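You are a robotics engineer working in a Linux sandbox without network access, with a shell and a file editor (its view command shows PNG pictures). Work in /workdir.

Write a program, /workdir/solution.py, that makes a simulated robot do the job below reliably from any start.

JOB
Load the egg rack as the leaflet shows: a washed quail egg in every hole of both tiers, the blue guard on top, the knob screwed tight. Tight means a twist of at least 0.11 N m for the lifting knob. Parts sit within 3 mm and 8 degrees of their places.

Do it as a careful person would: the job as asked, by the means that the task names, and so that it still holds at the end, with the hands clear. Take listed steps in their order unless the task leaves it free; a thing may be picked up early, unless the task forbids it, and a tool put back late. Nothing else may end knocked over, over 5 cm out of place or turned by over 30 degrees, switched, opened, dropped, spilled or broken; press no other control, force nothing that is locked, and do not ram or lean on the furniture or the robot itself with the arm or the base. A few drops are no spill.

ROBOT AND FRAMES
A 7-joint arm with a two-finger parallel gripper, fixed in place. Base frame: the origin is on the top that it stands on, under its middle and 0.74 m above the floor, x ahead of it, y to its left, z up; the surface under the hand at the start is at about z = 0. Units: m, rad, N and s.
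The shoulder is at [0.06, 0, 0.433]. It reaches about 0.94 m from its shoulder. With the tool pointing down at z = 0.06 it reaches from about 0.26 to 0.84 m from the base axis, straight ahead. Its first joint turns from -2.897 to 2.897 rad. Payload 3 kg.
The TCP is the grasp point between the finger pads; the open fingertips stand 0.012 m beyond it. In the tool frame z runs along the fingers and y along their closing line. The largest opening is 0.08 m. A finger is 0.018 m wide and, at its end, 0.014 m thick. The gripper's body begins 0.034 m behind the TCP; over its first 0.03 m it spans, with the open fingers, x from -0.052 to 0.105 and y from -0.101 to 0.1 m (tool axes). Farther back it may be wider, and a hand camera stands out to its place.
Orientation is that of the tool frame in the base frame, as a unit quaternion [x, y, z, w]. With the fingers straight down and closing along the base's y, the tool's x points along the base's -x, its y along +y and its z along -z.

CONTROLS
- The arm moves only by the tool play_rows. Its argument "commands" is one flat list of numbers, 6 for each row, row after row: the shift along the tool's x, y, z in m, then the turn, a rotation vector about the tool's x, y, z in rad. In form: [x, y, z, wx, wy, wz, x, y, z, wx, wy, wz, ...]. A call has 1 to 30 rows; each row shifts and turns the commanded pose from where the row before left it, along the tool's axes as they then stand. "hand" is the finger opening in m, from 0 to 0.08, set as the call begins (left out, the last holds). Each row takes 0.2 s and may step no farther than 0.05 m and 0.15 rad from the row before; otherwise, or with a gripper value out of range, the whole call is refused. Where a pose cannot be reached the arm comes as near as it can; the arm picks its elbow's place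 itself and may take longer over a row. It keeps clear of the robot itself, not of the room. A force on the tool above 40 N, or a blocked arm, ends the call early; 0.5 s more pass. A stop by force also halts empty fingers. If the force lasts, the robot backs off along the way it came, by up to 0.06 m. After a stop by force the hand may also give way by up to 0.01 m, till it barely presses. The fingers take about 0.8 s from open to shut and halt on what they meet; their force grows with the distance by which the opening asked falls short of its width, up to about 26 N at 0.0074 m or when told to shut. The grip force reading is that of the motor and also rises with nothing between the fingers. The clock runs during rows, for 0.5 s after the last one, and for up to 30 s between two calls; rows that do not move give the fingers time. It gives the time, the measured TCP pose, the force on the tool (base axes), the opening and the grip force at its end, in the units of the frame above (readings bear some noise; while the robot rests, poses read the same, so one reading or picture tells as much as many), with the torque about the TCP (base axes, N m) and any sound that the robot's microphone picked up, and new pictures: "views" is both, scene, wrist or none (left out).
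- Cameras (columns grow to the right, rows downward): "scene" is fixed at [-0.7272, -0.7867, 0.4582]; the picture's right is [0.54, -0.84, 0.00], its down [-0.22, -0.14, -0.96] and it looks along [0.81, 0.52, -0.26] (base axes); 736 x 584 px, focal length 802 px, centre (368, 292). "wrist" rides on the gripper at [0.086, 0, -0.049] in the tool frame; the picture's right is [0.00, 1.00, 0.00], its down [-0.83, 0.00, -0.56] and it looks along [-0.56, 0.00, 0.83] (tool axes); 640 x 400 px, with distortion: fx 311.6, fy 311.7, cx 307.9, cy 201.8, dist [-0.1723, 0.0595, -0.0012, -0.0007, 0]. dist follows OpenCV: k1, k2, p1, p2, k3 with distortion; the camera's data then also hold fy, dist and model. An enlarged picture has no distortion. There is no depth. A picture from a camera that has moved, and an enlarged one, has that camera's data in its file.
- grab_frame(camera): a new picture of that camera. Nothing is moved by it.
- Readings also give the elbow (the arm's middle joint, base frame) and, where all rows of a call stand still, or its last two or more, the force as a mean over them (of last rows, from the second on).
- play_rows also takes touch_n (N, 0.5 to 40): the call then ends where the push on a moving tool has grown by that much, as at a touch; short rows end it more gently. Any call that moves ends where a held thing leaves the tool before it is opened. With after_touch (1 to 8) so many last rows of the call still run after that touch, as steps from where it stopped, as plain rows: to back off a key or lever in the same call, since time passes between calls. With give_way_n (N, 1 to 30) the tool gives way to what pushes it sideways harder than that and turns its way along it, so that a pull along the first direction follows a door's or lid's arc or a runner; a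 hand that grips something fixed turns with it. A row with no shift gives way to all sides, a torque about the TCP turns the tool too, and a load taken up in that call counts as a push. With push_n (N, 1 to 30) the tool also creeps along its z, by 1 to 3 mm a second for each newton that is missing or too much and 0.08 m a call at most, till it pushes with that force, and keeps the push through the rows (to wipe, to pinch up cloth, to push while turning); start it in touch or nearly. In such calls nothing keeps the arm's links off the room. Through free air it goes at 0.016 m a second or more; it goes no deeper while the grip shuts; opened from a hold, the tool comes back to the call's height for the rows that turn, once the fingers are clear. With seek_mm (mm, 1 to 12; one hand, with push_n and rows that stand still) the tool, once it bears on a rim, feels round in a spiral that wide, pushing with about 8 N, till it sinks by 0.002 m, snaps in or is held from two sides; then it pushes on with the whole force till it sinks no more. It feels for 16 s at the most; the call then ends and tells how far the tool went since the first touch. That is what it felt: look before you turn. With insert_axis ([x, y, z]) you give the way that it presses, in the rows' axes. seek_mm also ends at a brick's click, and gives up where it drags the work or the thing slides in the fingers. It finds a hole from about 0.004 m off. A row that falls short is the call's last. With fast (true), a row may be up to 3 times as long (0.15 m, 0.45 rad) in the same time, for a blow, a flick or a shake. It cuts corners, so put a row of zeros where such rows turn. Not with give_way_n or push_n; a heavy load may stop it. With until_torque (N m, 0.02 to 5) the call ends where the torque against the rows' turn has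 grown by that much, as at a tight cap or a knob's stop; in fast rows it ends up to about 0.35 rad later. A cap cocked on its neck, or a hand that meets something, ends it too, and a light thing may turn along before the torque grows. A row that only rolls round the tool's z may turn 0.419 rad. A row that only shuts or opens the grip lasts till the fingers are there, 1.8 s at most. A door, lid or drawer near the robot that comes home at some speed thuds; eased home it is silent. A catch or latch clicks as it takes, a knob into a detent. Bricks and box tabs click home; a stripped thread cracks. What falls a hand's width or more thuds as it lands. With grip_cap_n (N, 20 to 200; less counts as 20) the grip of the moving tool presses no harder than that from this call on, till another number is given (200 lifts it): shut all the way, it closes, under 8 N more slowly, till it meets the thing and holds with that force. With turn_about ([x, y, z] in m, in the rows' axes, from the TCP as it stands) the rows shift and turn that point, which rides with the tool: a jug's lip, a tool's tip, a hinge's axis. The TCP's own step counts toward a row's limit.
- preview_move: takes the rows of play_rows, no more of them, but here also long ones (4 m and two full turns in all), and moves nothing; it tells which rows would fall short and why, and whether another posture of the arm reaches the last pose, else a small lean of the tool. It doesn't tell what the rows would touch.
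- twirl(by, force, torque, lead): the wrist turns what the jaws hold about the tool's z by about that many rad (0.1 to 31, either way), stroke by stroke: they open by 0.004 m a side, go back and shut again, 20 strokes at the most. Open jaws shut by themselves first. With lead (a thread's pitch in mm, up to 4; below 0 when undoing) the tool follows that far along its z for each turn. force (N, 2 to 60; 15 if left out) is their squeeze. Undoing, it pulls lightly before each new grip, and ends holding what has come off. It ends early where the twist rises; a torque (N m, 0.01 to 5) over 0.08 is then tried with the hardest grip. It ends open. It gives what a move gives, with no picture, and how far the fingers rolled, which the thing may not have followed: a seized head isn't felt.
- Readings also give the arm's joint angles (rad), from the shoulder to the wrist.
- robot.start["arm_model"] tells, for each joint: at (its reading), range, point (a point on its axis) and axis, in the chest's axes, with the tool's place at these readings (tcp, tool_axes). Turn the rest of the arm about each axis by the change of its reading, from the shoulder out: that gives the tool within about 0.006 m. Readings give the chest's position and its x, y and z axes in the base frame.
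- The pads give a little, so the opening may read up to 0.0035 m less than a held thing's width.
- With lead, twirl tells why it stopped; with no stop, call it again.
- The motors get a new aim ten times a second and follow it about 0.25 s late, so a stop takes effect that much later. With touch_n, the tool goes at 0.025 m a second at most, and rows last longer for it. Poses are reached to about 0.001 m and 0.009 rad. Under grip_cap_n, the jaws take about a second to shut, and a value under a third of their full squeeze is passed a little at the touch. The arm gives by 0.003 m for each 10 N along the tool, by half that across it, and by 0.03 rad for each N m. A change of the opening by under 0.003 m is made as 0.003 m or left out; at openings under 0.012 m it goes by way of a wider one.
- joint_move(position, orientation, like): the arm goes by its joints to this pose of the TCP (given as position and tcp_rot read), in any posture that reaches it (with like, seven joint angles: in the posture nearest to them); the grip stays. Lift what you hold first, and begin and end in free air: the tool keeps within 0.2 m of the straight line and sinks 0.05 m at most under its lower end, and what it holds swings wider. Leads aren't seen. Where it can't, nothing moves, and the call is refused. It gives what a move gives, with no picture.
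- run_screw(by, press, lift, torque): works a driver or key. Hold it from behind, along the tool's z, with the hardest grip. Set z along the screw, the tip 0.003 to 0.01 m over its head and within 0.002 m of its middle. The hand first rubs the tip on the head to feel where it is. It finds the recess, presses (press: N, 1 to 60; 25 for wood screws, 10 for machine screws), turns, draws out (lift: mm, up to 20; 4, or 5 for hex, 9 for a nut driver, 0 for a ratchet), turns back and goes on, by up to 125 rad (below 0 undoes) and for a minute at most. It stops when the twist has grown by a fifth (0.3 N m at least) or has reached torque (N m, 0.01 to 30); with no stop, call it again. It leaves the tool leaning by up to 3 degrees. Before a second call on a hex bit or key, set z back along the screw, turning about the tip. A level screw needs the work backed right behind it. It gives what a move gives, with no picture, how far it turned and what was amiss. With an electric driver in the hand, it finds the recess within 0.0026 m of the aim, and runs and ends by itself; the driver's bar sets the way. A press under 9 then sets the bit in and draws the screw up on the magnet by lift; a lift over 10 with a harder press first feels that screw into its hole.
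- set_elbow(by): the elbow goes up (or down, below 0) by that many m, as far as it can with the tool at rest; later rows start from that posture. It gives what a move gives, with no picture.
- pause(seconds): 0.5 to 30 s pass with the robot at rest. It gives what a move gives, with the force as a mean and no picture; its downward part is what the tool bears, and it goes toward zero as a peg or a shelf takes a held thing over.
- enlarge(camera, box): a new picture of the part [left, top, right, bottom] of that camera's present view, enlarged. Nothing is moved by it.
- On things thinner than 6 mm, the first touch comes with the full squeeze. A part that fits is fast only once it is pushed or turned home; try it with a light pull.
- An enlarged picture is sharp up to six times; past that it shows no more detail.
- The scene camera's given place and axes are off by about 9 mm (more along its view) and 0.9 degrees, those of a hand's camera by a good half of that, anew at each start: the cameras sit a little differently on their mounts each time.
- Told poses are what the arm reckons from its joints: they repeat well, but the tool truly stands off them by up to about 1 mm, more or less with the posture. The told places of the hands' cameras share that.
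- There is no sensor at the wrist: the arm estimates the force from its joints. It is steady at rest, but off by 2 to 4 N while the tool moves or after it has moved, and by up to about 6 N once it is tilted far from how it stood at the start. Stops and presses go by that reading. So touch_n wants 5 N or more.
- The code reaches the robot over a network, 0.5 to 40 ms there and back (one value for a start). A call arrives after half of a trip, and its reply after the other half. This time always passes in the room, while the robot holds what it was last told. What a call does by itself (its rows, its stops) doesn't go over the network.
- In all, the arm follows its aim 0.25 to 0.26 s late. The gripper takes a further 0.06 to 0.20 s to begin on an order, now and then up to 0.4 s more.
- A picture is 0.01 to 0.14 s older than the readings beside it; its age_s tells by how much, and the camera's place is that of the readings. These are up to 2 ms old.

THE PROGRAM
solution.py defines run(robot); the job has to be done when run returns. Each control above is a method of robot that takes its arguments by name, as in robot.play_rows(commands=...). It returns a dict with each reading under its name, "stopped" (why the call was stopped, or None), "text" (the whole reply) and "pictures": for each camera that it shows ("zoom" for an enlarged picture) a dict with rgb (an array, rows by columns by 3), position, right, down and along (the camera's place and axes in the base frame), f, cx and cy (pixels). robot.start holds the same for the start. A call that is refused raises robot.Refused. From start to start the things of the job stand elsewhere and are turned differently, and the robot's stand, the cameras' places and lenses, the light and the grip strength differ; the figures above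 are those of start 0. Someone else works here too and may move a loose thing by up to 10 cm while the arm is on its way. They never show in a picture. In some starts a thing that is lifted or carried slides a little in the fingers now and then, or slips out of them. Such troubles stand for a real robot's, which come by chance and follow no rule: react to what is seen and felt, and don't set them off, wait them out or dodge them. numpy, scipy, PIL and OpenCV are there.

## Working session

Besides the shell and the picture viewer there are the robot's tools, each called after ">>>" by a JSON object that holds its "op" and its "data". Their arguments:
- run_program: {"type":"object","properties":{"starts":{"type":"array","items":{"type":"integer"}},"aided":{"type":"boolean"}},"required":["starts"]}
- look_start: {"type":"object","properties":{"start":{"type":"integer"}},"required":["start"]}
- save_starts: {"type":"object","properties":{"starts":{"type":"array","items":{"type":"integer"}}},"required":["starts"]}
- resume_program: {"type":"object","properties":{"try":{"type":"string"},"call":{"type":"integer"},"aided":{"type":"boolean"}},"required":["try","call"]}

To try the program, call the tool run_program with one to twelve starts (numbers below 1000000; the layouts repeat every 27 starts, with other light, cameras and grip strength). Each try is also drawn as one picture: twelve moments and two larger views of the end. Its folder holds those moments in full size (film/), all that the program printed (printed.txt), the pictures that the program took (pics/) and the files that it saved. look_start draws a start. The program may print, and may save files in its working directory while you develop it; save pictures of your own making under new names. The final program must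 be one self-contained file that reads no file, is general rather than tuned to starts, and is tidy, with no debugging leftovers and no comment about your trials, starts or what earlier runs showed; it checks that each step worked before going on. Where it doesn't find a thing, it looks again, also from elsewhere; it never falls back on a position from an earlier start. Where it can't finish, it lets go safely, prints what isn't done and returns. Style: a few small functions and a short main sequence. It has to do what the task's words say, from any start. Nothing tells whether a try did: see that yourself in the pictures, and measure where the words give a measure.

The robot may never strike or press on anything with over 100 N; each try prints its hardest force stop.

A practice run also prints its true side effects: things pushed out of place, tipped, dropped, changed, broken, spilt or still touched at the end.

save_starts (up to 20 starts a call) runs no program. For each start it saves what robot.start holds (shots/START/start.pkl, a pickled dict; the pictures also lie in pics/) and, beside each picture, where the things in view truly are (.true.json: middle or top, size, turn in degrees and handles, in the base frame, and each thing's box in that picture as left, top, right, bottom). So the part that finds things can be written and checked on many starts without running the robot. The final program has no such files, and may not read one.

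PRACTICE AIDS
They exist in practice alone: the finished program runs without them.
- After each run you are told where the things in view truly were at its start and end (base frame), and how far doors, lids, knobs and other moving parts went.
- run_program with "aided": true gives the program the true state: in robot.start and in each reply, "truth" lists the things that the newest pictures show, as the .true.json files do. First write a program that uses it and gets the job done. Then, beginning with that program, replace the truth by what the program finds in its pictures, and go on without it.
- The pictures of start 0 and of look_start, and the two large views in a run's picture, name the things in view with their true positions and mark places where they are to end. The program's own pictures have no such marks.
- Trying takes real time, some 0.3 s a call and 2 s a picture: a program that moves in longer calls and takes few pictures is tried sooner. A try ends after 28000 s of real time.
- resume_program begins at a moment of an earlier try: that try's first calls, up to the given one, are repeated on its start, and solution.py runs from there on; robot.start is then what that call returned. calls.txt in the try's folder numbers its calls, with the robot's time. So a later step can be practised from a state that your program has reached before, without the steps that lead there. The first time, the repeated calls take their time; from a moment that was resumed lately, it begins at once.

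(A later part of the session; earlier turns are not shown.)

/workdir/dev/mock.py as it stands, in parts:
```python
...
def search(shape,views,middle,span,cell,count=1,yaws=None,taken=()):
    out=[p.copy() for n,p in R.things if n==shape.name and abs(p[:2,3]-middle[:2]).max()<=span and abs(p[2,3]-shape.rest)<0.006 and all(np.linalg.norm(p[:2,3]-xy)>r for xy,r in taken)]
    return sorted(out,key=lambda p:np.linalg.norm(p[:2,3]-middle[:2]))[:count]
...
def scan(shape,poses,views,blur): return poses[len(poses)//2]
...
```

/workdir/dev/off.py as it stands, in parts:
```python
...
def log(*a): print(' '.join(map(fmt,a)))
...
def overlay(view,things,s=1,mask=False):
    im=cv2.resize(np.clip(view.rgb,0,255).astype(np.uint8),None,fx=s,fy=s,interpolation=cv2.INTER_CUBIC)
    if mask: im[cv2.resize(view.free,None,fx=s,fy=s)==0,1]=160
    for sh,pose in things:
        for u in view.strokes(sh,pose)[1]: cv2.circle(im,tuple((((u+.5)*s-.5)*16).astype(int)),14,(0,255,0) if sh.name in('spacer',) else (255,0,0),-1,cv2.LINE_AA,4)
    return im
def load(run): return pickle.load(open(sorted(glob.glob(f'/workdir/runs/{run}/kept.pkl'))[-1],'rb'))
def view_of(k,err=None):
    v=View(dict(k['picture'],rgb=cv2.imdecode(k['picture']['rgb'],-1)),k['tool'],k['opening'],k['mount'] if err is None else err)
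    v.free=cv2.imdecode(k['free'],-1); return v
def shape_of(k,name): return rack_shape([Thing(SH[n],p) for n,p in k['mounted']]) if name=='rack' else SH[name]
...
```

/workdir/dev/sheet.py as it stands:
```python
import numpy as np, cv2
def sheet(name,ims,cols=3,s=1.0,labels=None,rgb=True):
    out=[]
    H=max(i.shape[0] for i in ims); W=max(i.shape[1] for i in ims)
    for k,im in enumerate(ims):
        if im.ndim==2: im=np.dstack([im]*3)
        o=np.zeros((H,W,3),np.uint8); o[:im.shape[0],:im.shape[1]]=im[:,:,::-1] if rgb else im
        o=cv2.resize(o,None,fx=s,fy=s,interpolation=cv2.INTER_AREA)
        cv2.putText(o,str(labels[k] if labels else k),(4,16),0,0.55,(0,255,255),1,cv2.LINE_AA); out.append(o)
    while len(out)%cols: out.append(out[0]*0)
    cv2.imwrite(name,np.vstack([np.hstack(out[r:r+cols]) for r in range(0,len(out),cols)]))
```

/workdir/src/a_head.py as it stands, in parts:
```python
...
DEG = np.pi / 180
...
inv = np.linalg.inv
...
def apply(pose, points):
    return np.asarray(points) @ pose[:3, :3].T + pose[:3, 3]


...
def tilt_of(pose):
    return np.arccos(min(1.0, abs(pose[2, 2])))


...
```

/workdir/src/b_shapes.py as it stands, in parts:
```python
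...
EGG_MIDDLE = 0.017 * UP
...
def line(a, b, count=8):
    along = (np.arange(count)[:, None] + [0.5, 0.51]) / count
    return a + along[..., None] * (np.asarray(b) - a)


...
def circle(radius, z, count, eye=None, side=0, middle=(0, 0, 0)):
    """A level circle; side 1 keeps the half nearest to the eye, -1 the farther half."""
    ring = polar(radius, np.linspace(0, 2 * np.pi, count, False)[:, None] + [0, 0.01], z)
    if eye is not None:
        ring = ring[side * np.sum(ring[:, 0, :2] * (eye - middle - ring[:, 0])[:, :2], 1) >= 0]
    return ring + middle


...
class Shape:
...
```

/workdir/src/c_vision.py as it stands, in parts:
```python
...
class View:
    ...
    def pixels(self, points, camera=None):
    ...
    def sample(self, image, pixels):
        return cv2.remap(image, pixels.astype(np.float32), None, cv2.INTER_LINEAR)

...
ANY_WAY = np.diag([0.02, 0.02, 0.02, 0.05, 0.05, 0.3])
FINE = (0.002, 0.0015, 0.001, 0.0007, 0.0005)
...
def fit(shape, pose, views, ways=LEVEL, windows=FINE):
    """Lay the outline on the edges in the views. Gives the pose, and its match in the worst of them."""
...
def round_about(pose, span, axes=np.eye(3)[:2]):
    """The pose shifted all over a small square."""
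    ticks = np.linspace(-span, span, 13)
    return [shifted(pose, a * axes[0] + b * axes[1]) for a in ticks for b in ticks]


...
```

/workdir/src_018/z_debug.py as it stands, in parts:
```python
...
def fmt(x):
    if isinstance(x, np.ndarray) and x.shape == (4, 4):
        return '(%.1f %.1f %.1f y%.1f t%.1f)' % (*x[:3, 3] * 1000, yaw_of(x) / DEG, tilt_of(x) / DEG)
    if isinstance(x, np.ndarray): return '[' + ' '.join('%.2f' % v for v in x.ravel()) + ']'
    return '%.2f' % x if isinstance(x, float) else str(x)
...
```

View /workdir/v/a.png

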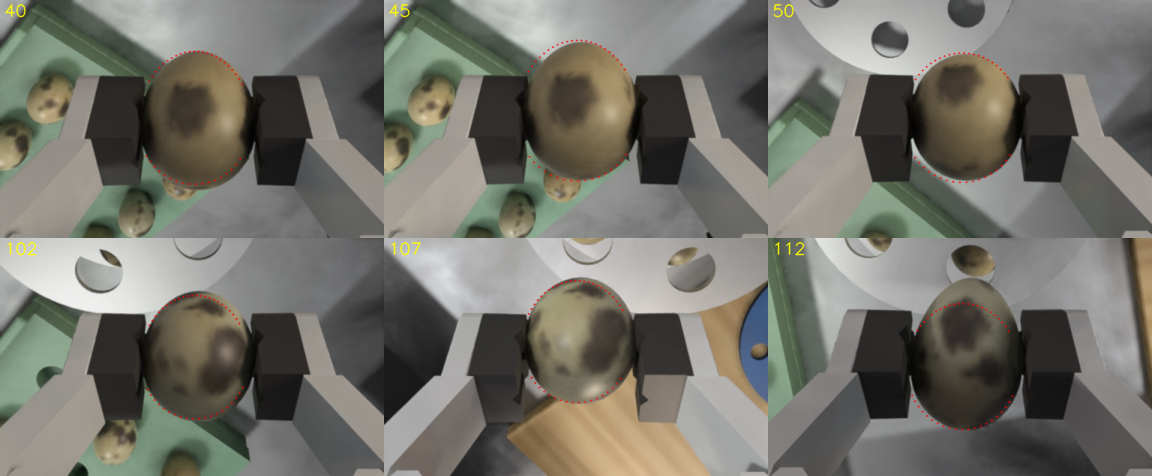

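```bash
cd /workdir; cat > /tmp/f.py <<'E'
exec(open('/workdir/dev/off.py').read())
ims=[]
for run,i in(('021_start29',1),('021_start44',2),('021_start42',1)):
    K=load(run)['kept']; v=view_of(K[i],K[-1]['mount']); 
    im=np.clip(v.rgb,0,255).astype(np.uint8); im=(255*(im/255)**0.7).astype(np.uint8)
    s=4; im=cv2.resize(im,None,fx=s,fy=s,interpolation=cv2.INTER_CUBIC)
    for side in(1,-1):
        for x in(-.009,.009):
            for y in(.04,.054):
                for z in(-.009,.012):
                    u=v.pixels(apply(v.tool,[(x,side*y,z)]))[0]; cv2.circle(im,tuple((((u+.5)*s-.5)*16).astype(int)),40,(255,0,0),-1,cv2.LINE_AA,4)
    ims+=[im[160*s:330*s,60*s:220*s],im[160*s:330*s,400*s:560*s]]
sheet('/workdir/v/a.png',ims[:4],2,0.9,[0,1,2,3])
E
python3 /tmp/f.py
```

```text
(no output)
```

View /workdir/v/a.png

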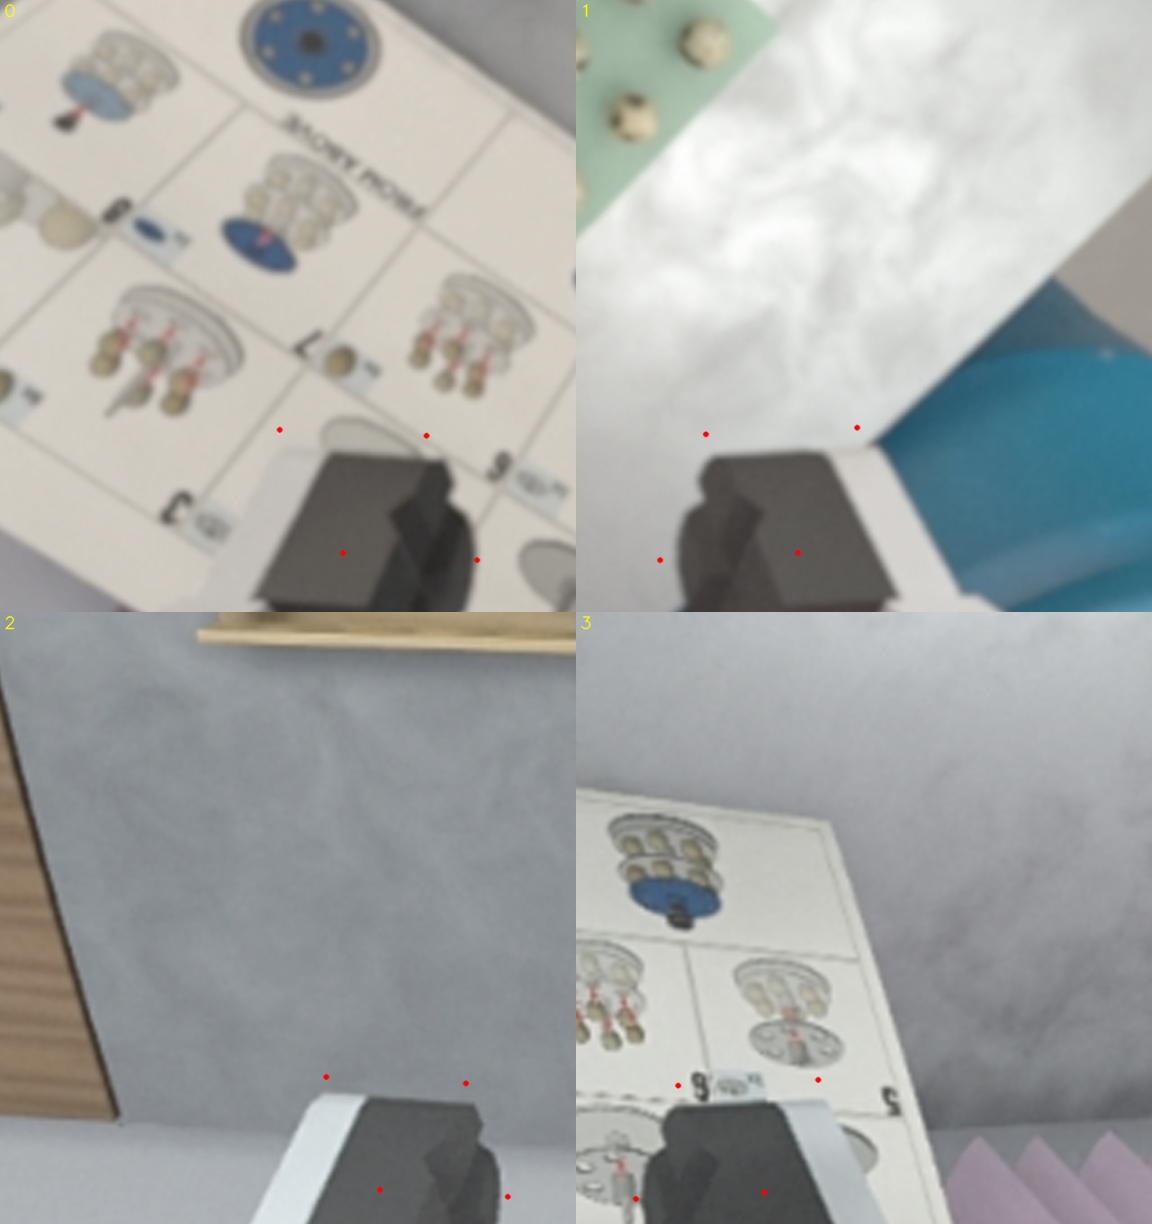

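```bash
cd /workdir; cat > /tmp/f.py <<'E'
exec(open('/workdir/dev/off.py').read())
import os
acc=[];S=25000
y,z=np.meshgrid(np.arange(0.030,0.064,1/S),np.arange(0.016,-0.020,-1/S))
for d in sorted(glob.glob('/workdir/runs/0[12][1458]*')):
    if not os.path.exists(d+'/kept.pkl') or '011' in d: continue
    K=pickle.load(open(d+'/kept.pkl','rb'))['kept']
    for i in range(5):
        v=view_of(K[i],K[-1]['mount'])
        for side in(1,-1):
            im=v.sample(v.rgb,v.pixels(apply(v.tool,np.dstack([0*y+0.009,side*y,z])))); acc.append(im)
            if '44' in d and i==2 and side==1: one=im
m=np.median(acc,0); 
ims=[]
for im in (m,one):
    im=(255*(im.clip(0,255)/255)**0.6).astype(np.uint8)
    for k in range(30,64,2): cv2.putText(im,str(k),(int((k/1e3-.03)*S)-8,12),0,.35,(255,0,0)); im[14:24,int((k/1e3-.03)*S)]=(255,0,0)
    for k in range(14,-20,-2): cv2.putText(im,str(k),(12,int((.016-k/1e3)*S)+4),0,.35,(255,0,0)); im[int((.016-k/1e3)*S),:10]=(255,0,0)
    ims.append(im)
sheet('/workdir/v/a.png',ims,2,0.7,[0,1]); print(len(acc))
E
python3 /tmp/f.py
```

```text
bash:  6020 Killed                     python3 /tmp/f.py
```

View /workdir/v/a.png

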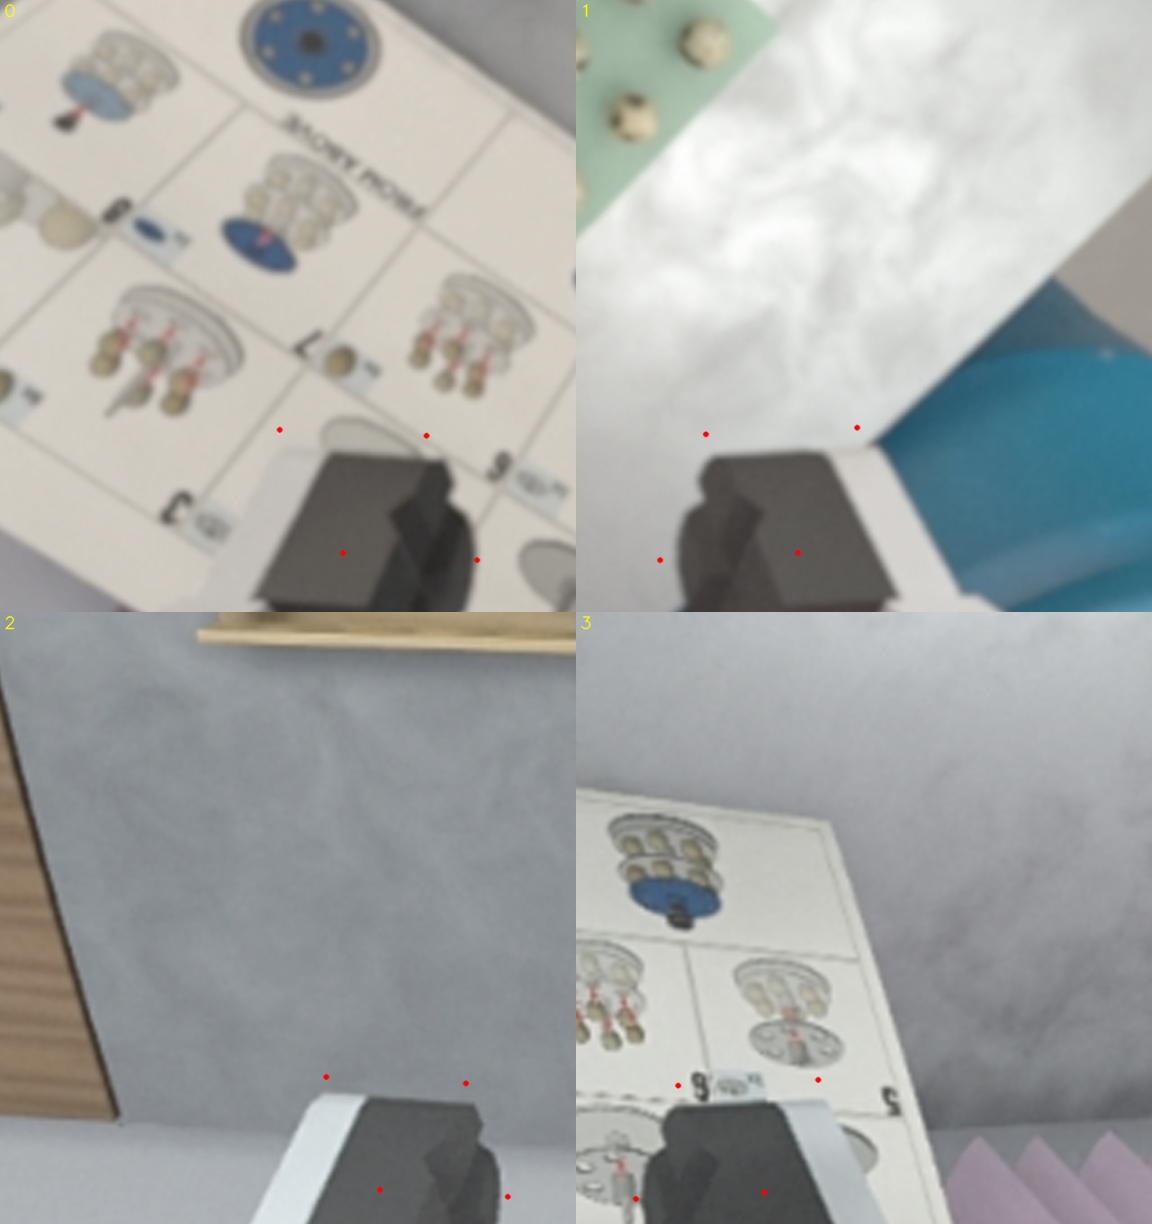

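```bash
cd /workdir; cat > /tmp/c.py <<'E'
exec(open('/workdir/dev/off.py').read())
import os
C={}
for d in sorted(glob.glob('/workdir/runs/0[12][1458]*')):
    if not os.path.exists(d+'/kept.pkl') or '011' in d: continue
    D=pickle.load(open(d+'/kept.pkl','rb')); K=D['kept']
    n=[i for i,k in enumerate(K) if not np.allclose(k['mount'],K[0]['mount'])][0]
    C[d[14:]]=dict(K=K[:n],mount=K[-1]['mount'],log=[l for l in open(d+'/log.txt') if 'search tier' in l or 'calib' in l or 'search guard' in l][:30])
pickle.dump(C,open('/workdir/dev/calib.pkl','wb')); print(len(C))
E
python3 /tmp/c.py; cat > /tmp/f.py <<'E'
exec(open('/workdir/dev/off.py').read())
C=pickle.load(open('/workdir/dev/calib.pkl','rb')); S=16000; acc=0;n=0
y,z=np.meshgrid(np.arange(0.032,0.062,1/S),np.arange(0.014,-0.016,-1/S))
for name,c in C.items():
    for i in range(5):
        v=view_of(c['K'][i],c['mount'])
        for side in(1,-1):
            im=v.sample(v.rgb,v.pixels(apply(v.tool,np.dstack([0*y+0.009,side*y,z])))); acc=acc+im; n+=1
            if '44' in name and i==2 and side==1: one=im
ims=[]
for im in (acc/n,one):
    im=(255*(im.clip(0,255)/255)**0.6).astype(np.uint8)
    for k in range(34,62,2): cv2.putText(im,str(k),(int((k/1e3-.032)*S)-8,12),0,.35,(255,0,0)); im[14:24,int((k/1e3-.032)*S)]=(255,0,0)
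    for k in range(12,-16,-2): cv2.putText(im,str(k),(12,int((.014-k/1e3)*S)+4),0,.35,(255,0,0)); im[int((.014-k/1e3)*S),:10]=(255,0,0)
    ims.append(im)
sheet('/workdir/v/a.png',ims,2,1,[0,1])
E
python3 /tmp/f.py
```

```text
30
```

View /workdir/v/a.png

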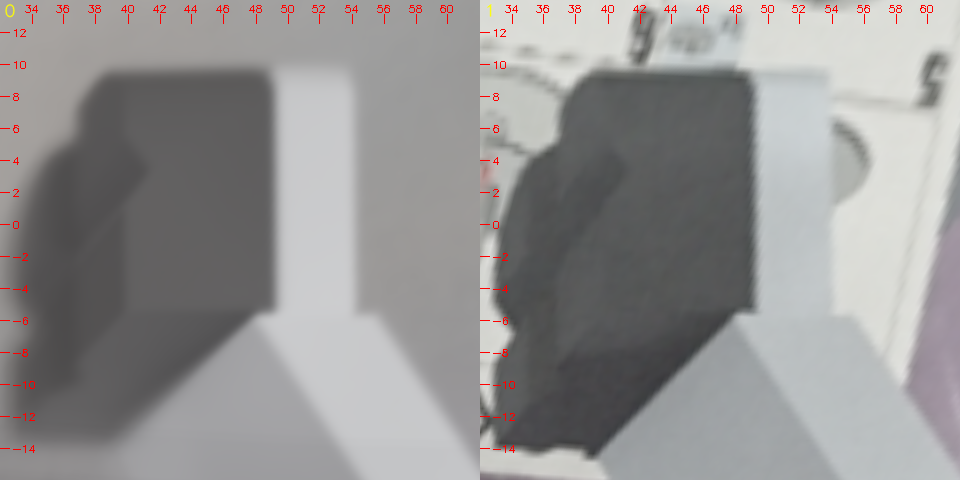

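```bash
cd /workdir; cat > /tmp/f.py <<'E'
exec(open('/workdir/dev/off.py').read())
C=pickle.load(open('/workdir/dev/calib.pkl','rb'))
def edges(p):
    zt,yo,yb,zb,yc,zc=p
    one=np.vstack([line(np.array((9,41,zt)),(9,48,zt),8),line(np.array((9,yo,-4.5)),(9,yo,8.5),12),line(np.array((7,yb,zb)),(-7,yc,zc),10)])/1000
    return np.vstack([one,one*[1,-1,1]])
p=np.array([9.6,49.2,48,-5.6,48,-5.6])
def measure(p,c):
    sh=Shape('pads',lambda eye:edges(p),None,period=1); out=[]
    for i in range(5):
        v=view_of(c['K'][i],c['mount']); v.free[:]=1
        pose,m=fit(sh,scan(sh,round_about(v.tool,0.003,v.camera[:3,:2].T),[v],0.0005),[v],ANY_WAY*[1,1,1,.1,.1,.03],FINE[1:])
        pts,pix,nor,w,r=v.edges(sh,pose,0.0005)
        res=np.sum((v.pixels(apply(pose,pts))-pix)*nor,1)/3.1
        out.append(np.r_[(inv(v.tool)@pose)[:3,3]*1000,m,[np.median(res[s]) for s in(slice(0,8),slice(8,20),slice(20,25),slice(25,30))]])
    return np.array(out)
A=[]
for name,c in C.items():
    o=measure(p,c); A.append(np.median(o,0)); print(name,A[-1][:4],o[:,:3].std(0),'%.2f'%o[:,3].min())
A=np.array(A); print(A.mean(0),A.std(0))
E
python3 /tmp/f.py
```

```text
014_start0 [ 0.09 -0.01  0.05  0.84] [0.04 0.08 0.02] 0.81
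014_start1 [ 0.38 -0.28 -0.26  0.85] [0.01 0.02 0.02] 0.84
014_start6 [ 0.09 -0.02 -0.07  0.85] [0.03 0.06 0.02] 0.83
014_start7 [ 0.17 -0.   -0.01  0.84] [0.02 0.03 0.01] 0.82
015_start0 [-0.23  0.11 -0.17  0.84] [0.04 0.08 0.02] 0.81
015_start10 [-0.22 -0.1   0.17  0.84] [0.01 0.1  0.02] 0.81
015_start11 [ 0.24 -0.16  0.16  0.84] [0.02 0.05 0.01] 0.82
015_start3 [ 0.32 -0.13 -0.49  0.84] [0.02 0.05 0.03] 0.84
015_start4 [-0.14  0.24 -0.26  0.85] [0.03 0.07 0.03] 0.84
015_start9 [ 0.03 -0.   -0.11  0.85] [0.03 0.07 0.02] 0.81
018_start10 [-0.04 -0.08  0.14  0.84] [0.02 0.07 0.02] 0.81
018_start12 [ 0.24 -0.16  0.22  0.84] [0.03 0.06 0.04] 0.80
018_start13 [0.02 0.24 0.01 0.84] [0.02 0.02 0.01] 0.79
018_start15 [ 0.06  0.12 -0.05  0.84] [0.02 0.05 0.02] 0.83
018_start16 [-0.01 -0.11 -0.07  0.84] [0.02 0.06 0.02] 0.82
018_start20 [ 0.    0.14 -0.03  0.85] [0.02 0.06 0.02] 0.84
018_start22 [-0.29 -0.2   0.17  0.84] [0.01 0.06 0.03] 0.81
018_start23 [ 0.04 -0.08  0.04  0.84] [0.03 0.08 0.02] 0.78
021_start29 [0.15 0.98 0.02 0.84] [0.03 0.07 0.02] 0.83
021_start32 [-0.02 -0.27 -0.11  0.84] [0.02 0.05 0.02] 0.80
021_start35 [ 0.37 -0.17  0.19  0.84] [0.03 0.06 0.03] 0.82
021_start41 [ 0.21  0.05 -0.08  0.84] [0.04 0.06 0.03] 0.84
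021_start42 [ 0.41 -0.04  0.16  0.83] [0.01 0.1  0.02] 0.82
021_start44 [ 0.18 -0.03 -0.01  0.84] [0.02 0.06 0.02] 0.84
021_start45 [ 0.08 -0.41  0.02  0.84] [0.03 0.09 0.02] 0.82
021_start46 [ 0.35  0.15 -0.06  0.84] [0.01 0.03 0.02] 0.82
021_start48 [ 0.59 -0.5   0.14  0.85] [0.01 0.02 0.01] 0.83
021_start51 [0.31 0.05 0.09 0.85] [0.01 0.06 0.01] 0.84
021_start52 [ 0.64 -0.24 -0.24  0.84] [0.02 0.05 0.02] 0.83
021_start53 [ 0.06 -0.11 -0.02  0.85] [0.02 0.06 0.02] 0.85
[ 0.14 -0.03 -0.02  0.84  0.04  0.01  0.04  0.01] [0.22 0.25 0.16 0.   0.04 0.02 0.04 0.02]
```

```bash
cd /workdir; cat > dev/egglog.py <<'E'
import sys,glob,re
for d in sorted(glob.glob('/workdir/runs/'+sys.argv[1])):
    L=open(d+'/log.txt').read().split('\n'); cur={}; lim=float(sys.argv[2])
    for i,l in enumerate(L):
        if 'grasp egg' in l and 'none' not in l: g=re.search(r'egg (\S+) \S+ \(\S+ \S+ (\S+) y\S+ t(\S+)\) yaw (\S+) lean (\S+)',l); cur={'g':'c%s z%s t%s lean%.0f'%(g[1],g[2],g[3],float(g[5]))}
        for k,p in(('at',r'at grasp (\[.*?\])'),('w',r'gripped (\S+)'),('rk',r'sight rack.*match (\S+) moved (\S+)'),('held',r'held egg shift (\[.*?\]).*match (\S+).*pic (\d+)'),('low',r'lowered (?:egg )?(\[.*?\])')):
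            g=re.search(p,l)
            if g: cur[k]=' '.join(g.groups())
        if 'placed egg' in l and 'speckles' in L[i+1]:
            g=re.search(r'speckles (\S+) .* t(\S+)\)',L[i+1])
            if float(g[2])>=lim: print(d[-7:],l.split()[0],'TILT',g[2],g[1],' '.join('%s:%s'%kv for kv in cur.items()),'pl',l.split('egg')[1][:22])
            cur={}
E
python3 dev/egglog.py '021_start[345]*' 5.5 | cut -c1-230
```

```text
start35 414 TILT 8.0 0.85 g:c1.49 z13.0 t0.0 lean10 at:[-0.20 -0.24 -0.08] w:25.60 rk:0.83 0.30 held:[-1.09 0.18 0.23] 0.63 76 low:[-0.43 0.05 1.43] pl  [-0.67 0.49 0.00] 0.8
start35 521 TILT 6.0 0.90 g:c1.88 z13.0 t0.0 lean20 at:[0.12 -0.35 0.25] w:25.50 rk:0.82 0.63 held:[1.06 0.20 0.66] 0.62 93 low:[0.06 0.18 -0.64] pl  [0.07 0.41 0.00] 0.77
start35 621 TILT 5.7 0.83 g:c1.80 z13.0 t0.0 lean20 at:[-0.81 -0.50 0.05] w:25.50 rk:0.75 0.83 held:[-0.20 -0.11 0.44] 0.65 110 low:[-0.29 -0.17 0.34] pl  [-0.08 -0.63 0.00] 0.
start35 724 TILT 10.1 0.95 g:c2.01 z13.0 t0.0 lean10 at:[-0.09 -0.14 -0.68] w:25.30 rk:0.72 0.45 held:[-1.25 1.06 0.42] 0.66 127 low:[-0.67 0.05 1.82] pl  [-1.50 0.79 0.00] 0.7
start41 361 TILT 5.7 0.93 g:c1.92 z13.0 t0.0 lean20 at:[0.18 0.84 0.15] w:25.40 rk:0.74 0.20 held:[-0.44 2.53 0.40] 0.74 65 low:[0.53 0.25 0.11] pl  [1.10 0.13 0.00] 0.79
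start41 417 TILT 6.1 0.94 g:c2.52 z68.1 t5.0 lean20 at:[-0.22 0.78 0.04] w:25.40 rk:0.74 0.47 held:[-0.14 0.37 -0.25] 0.71 75 low:[-0.37 -0.14 0.43] pl  [0.54 0.75 0.00] 0.78
start42 262 TILT 7.1 0.91 g:c0.98 z13.0 t0.0 lean10 at:[-1.11 -0.69 -0.18] w:25.40 rk:0.78 0.11 held:[0.04 -0.01 0.91] 0.67 50 low:[-0.01 0.36 0.31] pl  [0.60 -0.21 0.00] 0.7
start42 495 TILT 12.4 0.92 g:c1.75 z13.0 t0.0 lean20 at:[-0.36 0.13 -0.45] w:25.60 rk:0.70 0.23 held:[0.42 0.50 0.44] 0.68 90 low:[0.35 -0.17 0.64] pl  [1.35 0.95 0.00] 0.75
start42 511 TILT 11.7 0.86 g:c2.56 z68.4 t12.4 lean20 pl  [1.30 -0.55 0.00] 0.7
start42 523 TILT 11.4 0.88 g:c3.01 z68.4 t11.7 lean20 pl  [1.50 -0.68 0.00] 0.7
start42 535 TILT 11.7 0.87 g:c3.34 z68.3 t11.4 lean20 pl  [1.29 -1.35 0.00] 0.7
start45 412 TILT 7.1 0.79 g:c1.42 z13.0 t0.0 lean0 at:[-0.36 0.35 0.00] w:25.30 rk:0.80 0.76 held:[0.93 0.33 0.59] 0.76 71 low:[0.73 0.22 0.79] pl  [0.75 0.26 0.00] 0.79
start45 565 TILT 17.5 0.84 g:c1.24 z13.0 t0.0 lean0 at:[0.51 0.27 0.10] w:25.30 rk:0.77 0.43 held:[-1.26 -0.21 0.57] 0.68 96 low:[-0.39 0.12 1.87] pl  [-1.54 0.43 0.00] 0.6
start48 209 TILT 10.6 0.84 g:c0.89 z13.0 t0.0 lean10 at:[-0.57 0.41 -0.18] w:25.20 rk:0.87 1.55 held:[-0.64 -0.36 0.01] 0.65 36 low:[-0.34 0.34 0.51] pl  [-1.34 0.63 0.00] 0.8
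start48 390 TILT 6.2 0.95 g:c1.39 z13.0 t0.0 lean0 at:[0.11 -0.50 -0.40] w:25.20 rk:0.80 0.73 held:[1.38 -1.17 0.30] 0.55 65 low:[0.94 0.01 2.51] pl  [0.17 -1.35 0.00] 0.7
start48 546 TILT 6.0 0.96 g:c2.08 z13.0 t0.0 lean0 at:[1.07 -0.04 0.50] w:25.50 rk:0.72 0.59 held:[-0.27 -0.23 -0.64] 0.64 91 low:[-0.51 0.01 -0.44] pl  [-0.31 -0.48 0.00] 0.
start51 531 TILT 6.8 0.98 g:c2.26 z13.0 t0.0 lean30 at:[0.07 0.15 0.51] w:25.80 rk:0.74 0.56 held:[-0.20 0.16 -0.03] 0.72 86 low:[-0.19 0.16 -0.03] pl  [-0.39 -0.50 0.00] 0.
start51 587 TILT 9.7 0.91 g:c3.42 z68.0 t4.3 lean10 at:[0.74 -0.13 0.80] w:25.50 rk:0.83 0.20 held:[-0.39 -1.10 0.92] 0.78 96 low:[-0.00 0.20 0.99] pl  [-0.33 -0.44 0.00] 0.
start53 471 TILT 6.0 0.82 g:c1.75 z13.0 t0.0 lean0 at:[-0.24 -0.89 -0.40] w:25.60 rk:0.69 0.24 held:[0.05 0.04 -0.09] 0.71 81 low:[0.28 0.23 1.01] pl  [-0.99 -0.15 0.00] 0.
```

```bash
cd /workdir; cat > dev/inhand.py <<'E'
exec(open('/workdir/dev/off.py').read())
import os
R=[]
for d in sorted(glob.glob('/workdir/runs/'+sys.argv[1])):
    K=pickle.load(open(d+'/kept.pkl','rb'))['kept']
    def true(k,p):
        T=k['truth'] or []; T=T['things'] if isinstance(T,dict) else T
        T=[t for t in T if 'quail' in t['name'] and np.linalg.norm(t['centre']-apply(p,EGG_MIDDLE))<0.008]
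        return T[0] if T else None
    for i,k in enumerate(K[:-1]):
        if k['held'] and k['held'][0]=='egg' and k['marks'] and k['marks'][0][0]=='egg' and K[i+1]['marks'] and K[i+1]['marks'][0][0]=='egg' and not K[i+1]['held']:
            a,b=true(k,k['marks'][0][1]),true(K[i+1],K[i+1]['marks'][0][1])
            if a and b: R.append((d[14:],i,tilt_of(k['marks'][0][1])/DEG,a['tilt'],b['tilt']))
    if d.endswith('45'): print(a)
import collections
M=np.zeros((8,8),int)
for r in R:
    if 'start29' not in r[0]: M[min(7,r[3]),min(7,r[4])]+=1
print('rows in hand, cols placed'); print(M)
print([(r[0][-2:],r[1],round(r[2]),r[3],r[4]) for r in R if max(r[3:])>=6 and 'start29' not in r[0]])
E
python3 dev/inhand.py '0[12][18]_*'
```

```text
{'name': 'washed quail egg', 'centre': [0.436, 0.23, 0.152], 'size': [0.027, 0.027, 0.034], 'yaw': -145.0, 'tilt': 1, 'foot_top_z': [0.135, 0.169]}
rows in hand, cols placed
[[35 51 34 12  3  1  2  4]
 [13 32 24 13  5  2  0  3]
 [ 1  4 10  7  3  4  1  1]
 [ 1  0  5  9  5  3  2  0]
 [ 1  0  1  1  0  2  1  2]
 [ 0  0  0  0  0  0  1  0]
 [ 0  0  0  1  0  2  2  0]
 [ 0  0  0  0  0  0  0  0]]
[('12', 56, 0, 0, 6), ('16', 32, 0, 0, 8), ('23', 69, 0, 3, 6), ('35', 36, 0, 6, 3), ('35', 49, 0, 6, 5), ('35', 76, 0, 0, 7), ('35', 93, 0, 6, 5), ('35', 110, 0, 6, 6), ('35', 127, 0, 4, 9), ('42', 50, 0, 5, 6), ('42', 90, 0, 0, 12), ('42', 120, 0, 4, 8), ('45', 42, 0, 4, 6), ('45', 46, 0, 2, 6), ('45', 71, 0, 0, 7), ('45', 96, 0, 1, 17), ('48', 36, 0, 1, 10), ('48', 65, 0, 1, 7), ('48', 82, 0, 3, 6), ('48', 91, 0, 6, 6), ('51', 96, 0, 2, 8), ('53', 81, 0, 0, 6)]
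```

```bash
cd /workdir; cat > /tmp/v.py <<'E'
exec(open('/workdir/dev/off.py').read())
ims=[]
for run,i in(('021_start45',96),('021_start42',90),('021_start48',36),('021_start35',76)):
    K=load(run)['kept']
    for j in(i-1,i,i+1): ims.append(overlay(view_of(K[j]),[(shape_of(K[j],n),p) for n,p in K[j]['marks']]))
    T=K[i]['truth']; T=T['things'] if isinstance(T,dict) else T
    print(run,[(t['name'][-6:],t['centre'],t['yaw'],t['tilt']) for t in T if ('tier' in t['name'] and 'board' not in t['name'] and np.linalg.norm(t['centre'][:2]-K[i-1]['marks'][0][1][:2,3])<.01) or t['centre'][2]>.14 and 'quail' in t['name']],fmt(K[i-1]['marks'][0][1]),apply(K[i]['marks'][0][1],EGG_MIDDLE)*1000)
sheet('/workdir/v/a.png',ims,3,0.6,list(range(12)))
E
python3 /tmp/v.py
```

```text
021_start45 [('g tier', [0.391, 0.221, 0.09], -49.0, 0), ('g tier', [0.391, 0.221, 0.041], 12.0, 0), ('il egg', [0.436, 0.231, 0.152], -82.0, 1)] (391.0 220.7 0.0 y11.8 t0.0) [434.14 230.69 152.67]
021_start42 [('g tier', [0.345, -0.162, 0.09], -123.0, 0), ('il egg', [0.299, -0.16, 0.152], 24.0, 0), ('g tier', [0.345, -0.163, 0.041], -60.0, 0)] (344.1 -162.2 0.0 y-2.9 t0.0) [ 298.91 -159.17  152.34]
021_start48 [('g tier', [0.327, 0.331, 0.041], -78.0, 0), ('il egg', [0.372, 0.32, 0.152], -22.0, 1)] (326.4 331.1 0.0 y-17.5 t0.0) [370.49 320.04 152.31]
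021_start35 [('g tier', [0.327, -0.157, 0.041], -43.0, 0), ('il egg', [0.362, -0.188, 0.151], -167.0, 0)] (326.7 -157.1 0.0 y17.3 t0.0) [ 360.57 -187.79  152.43]
```

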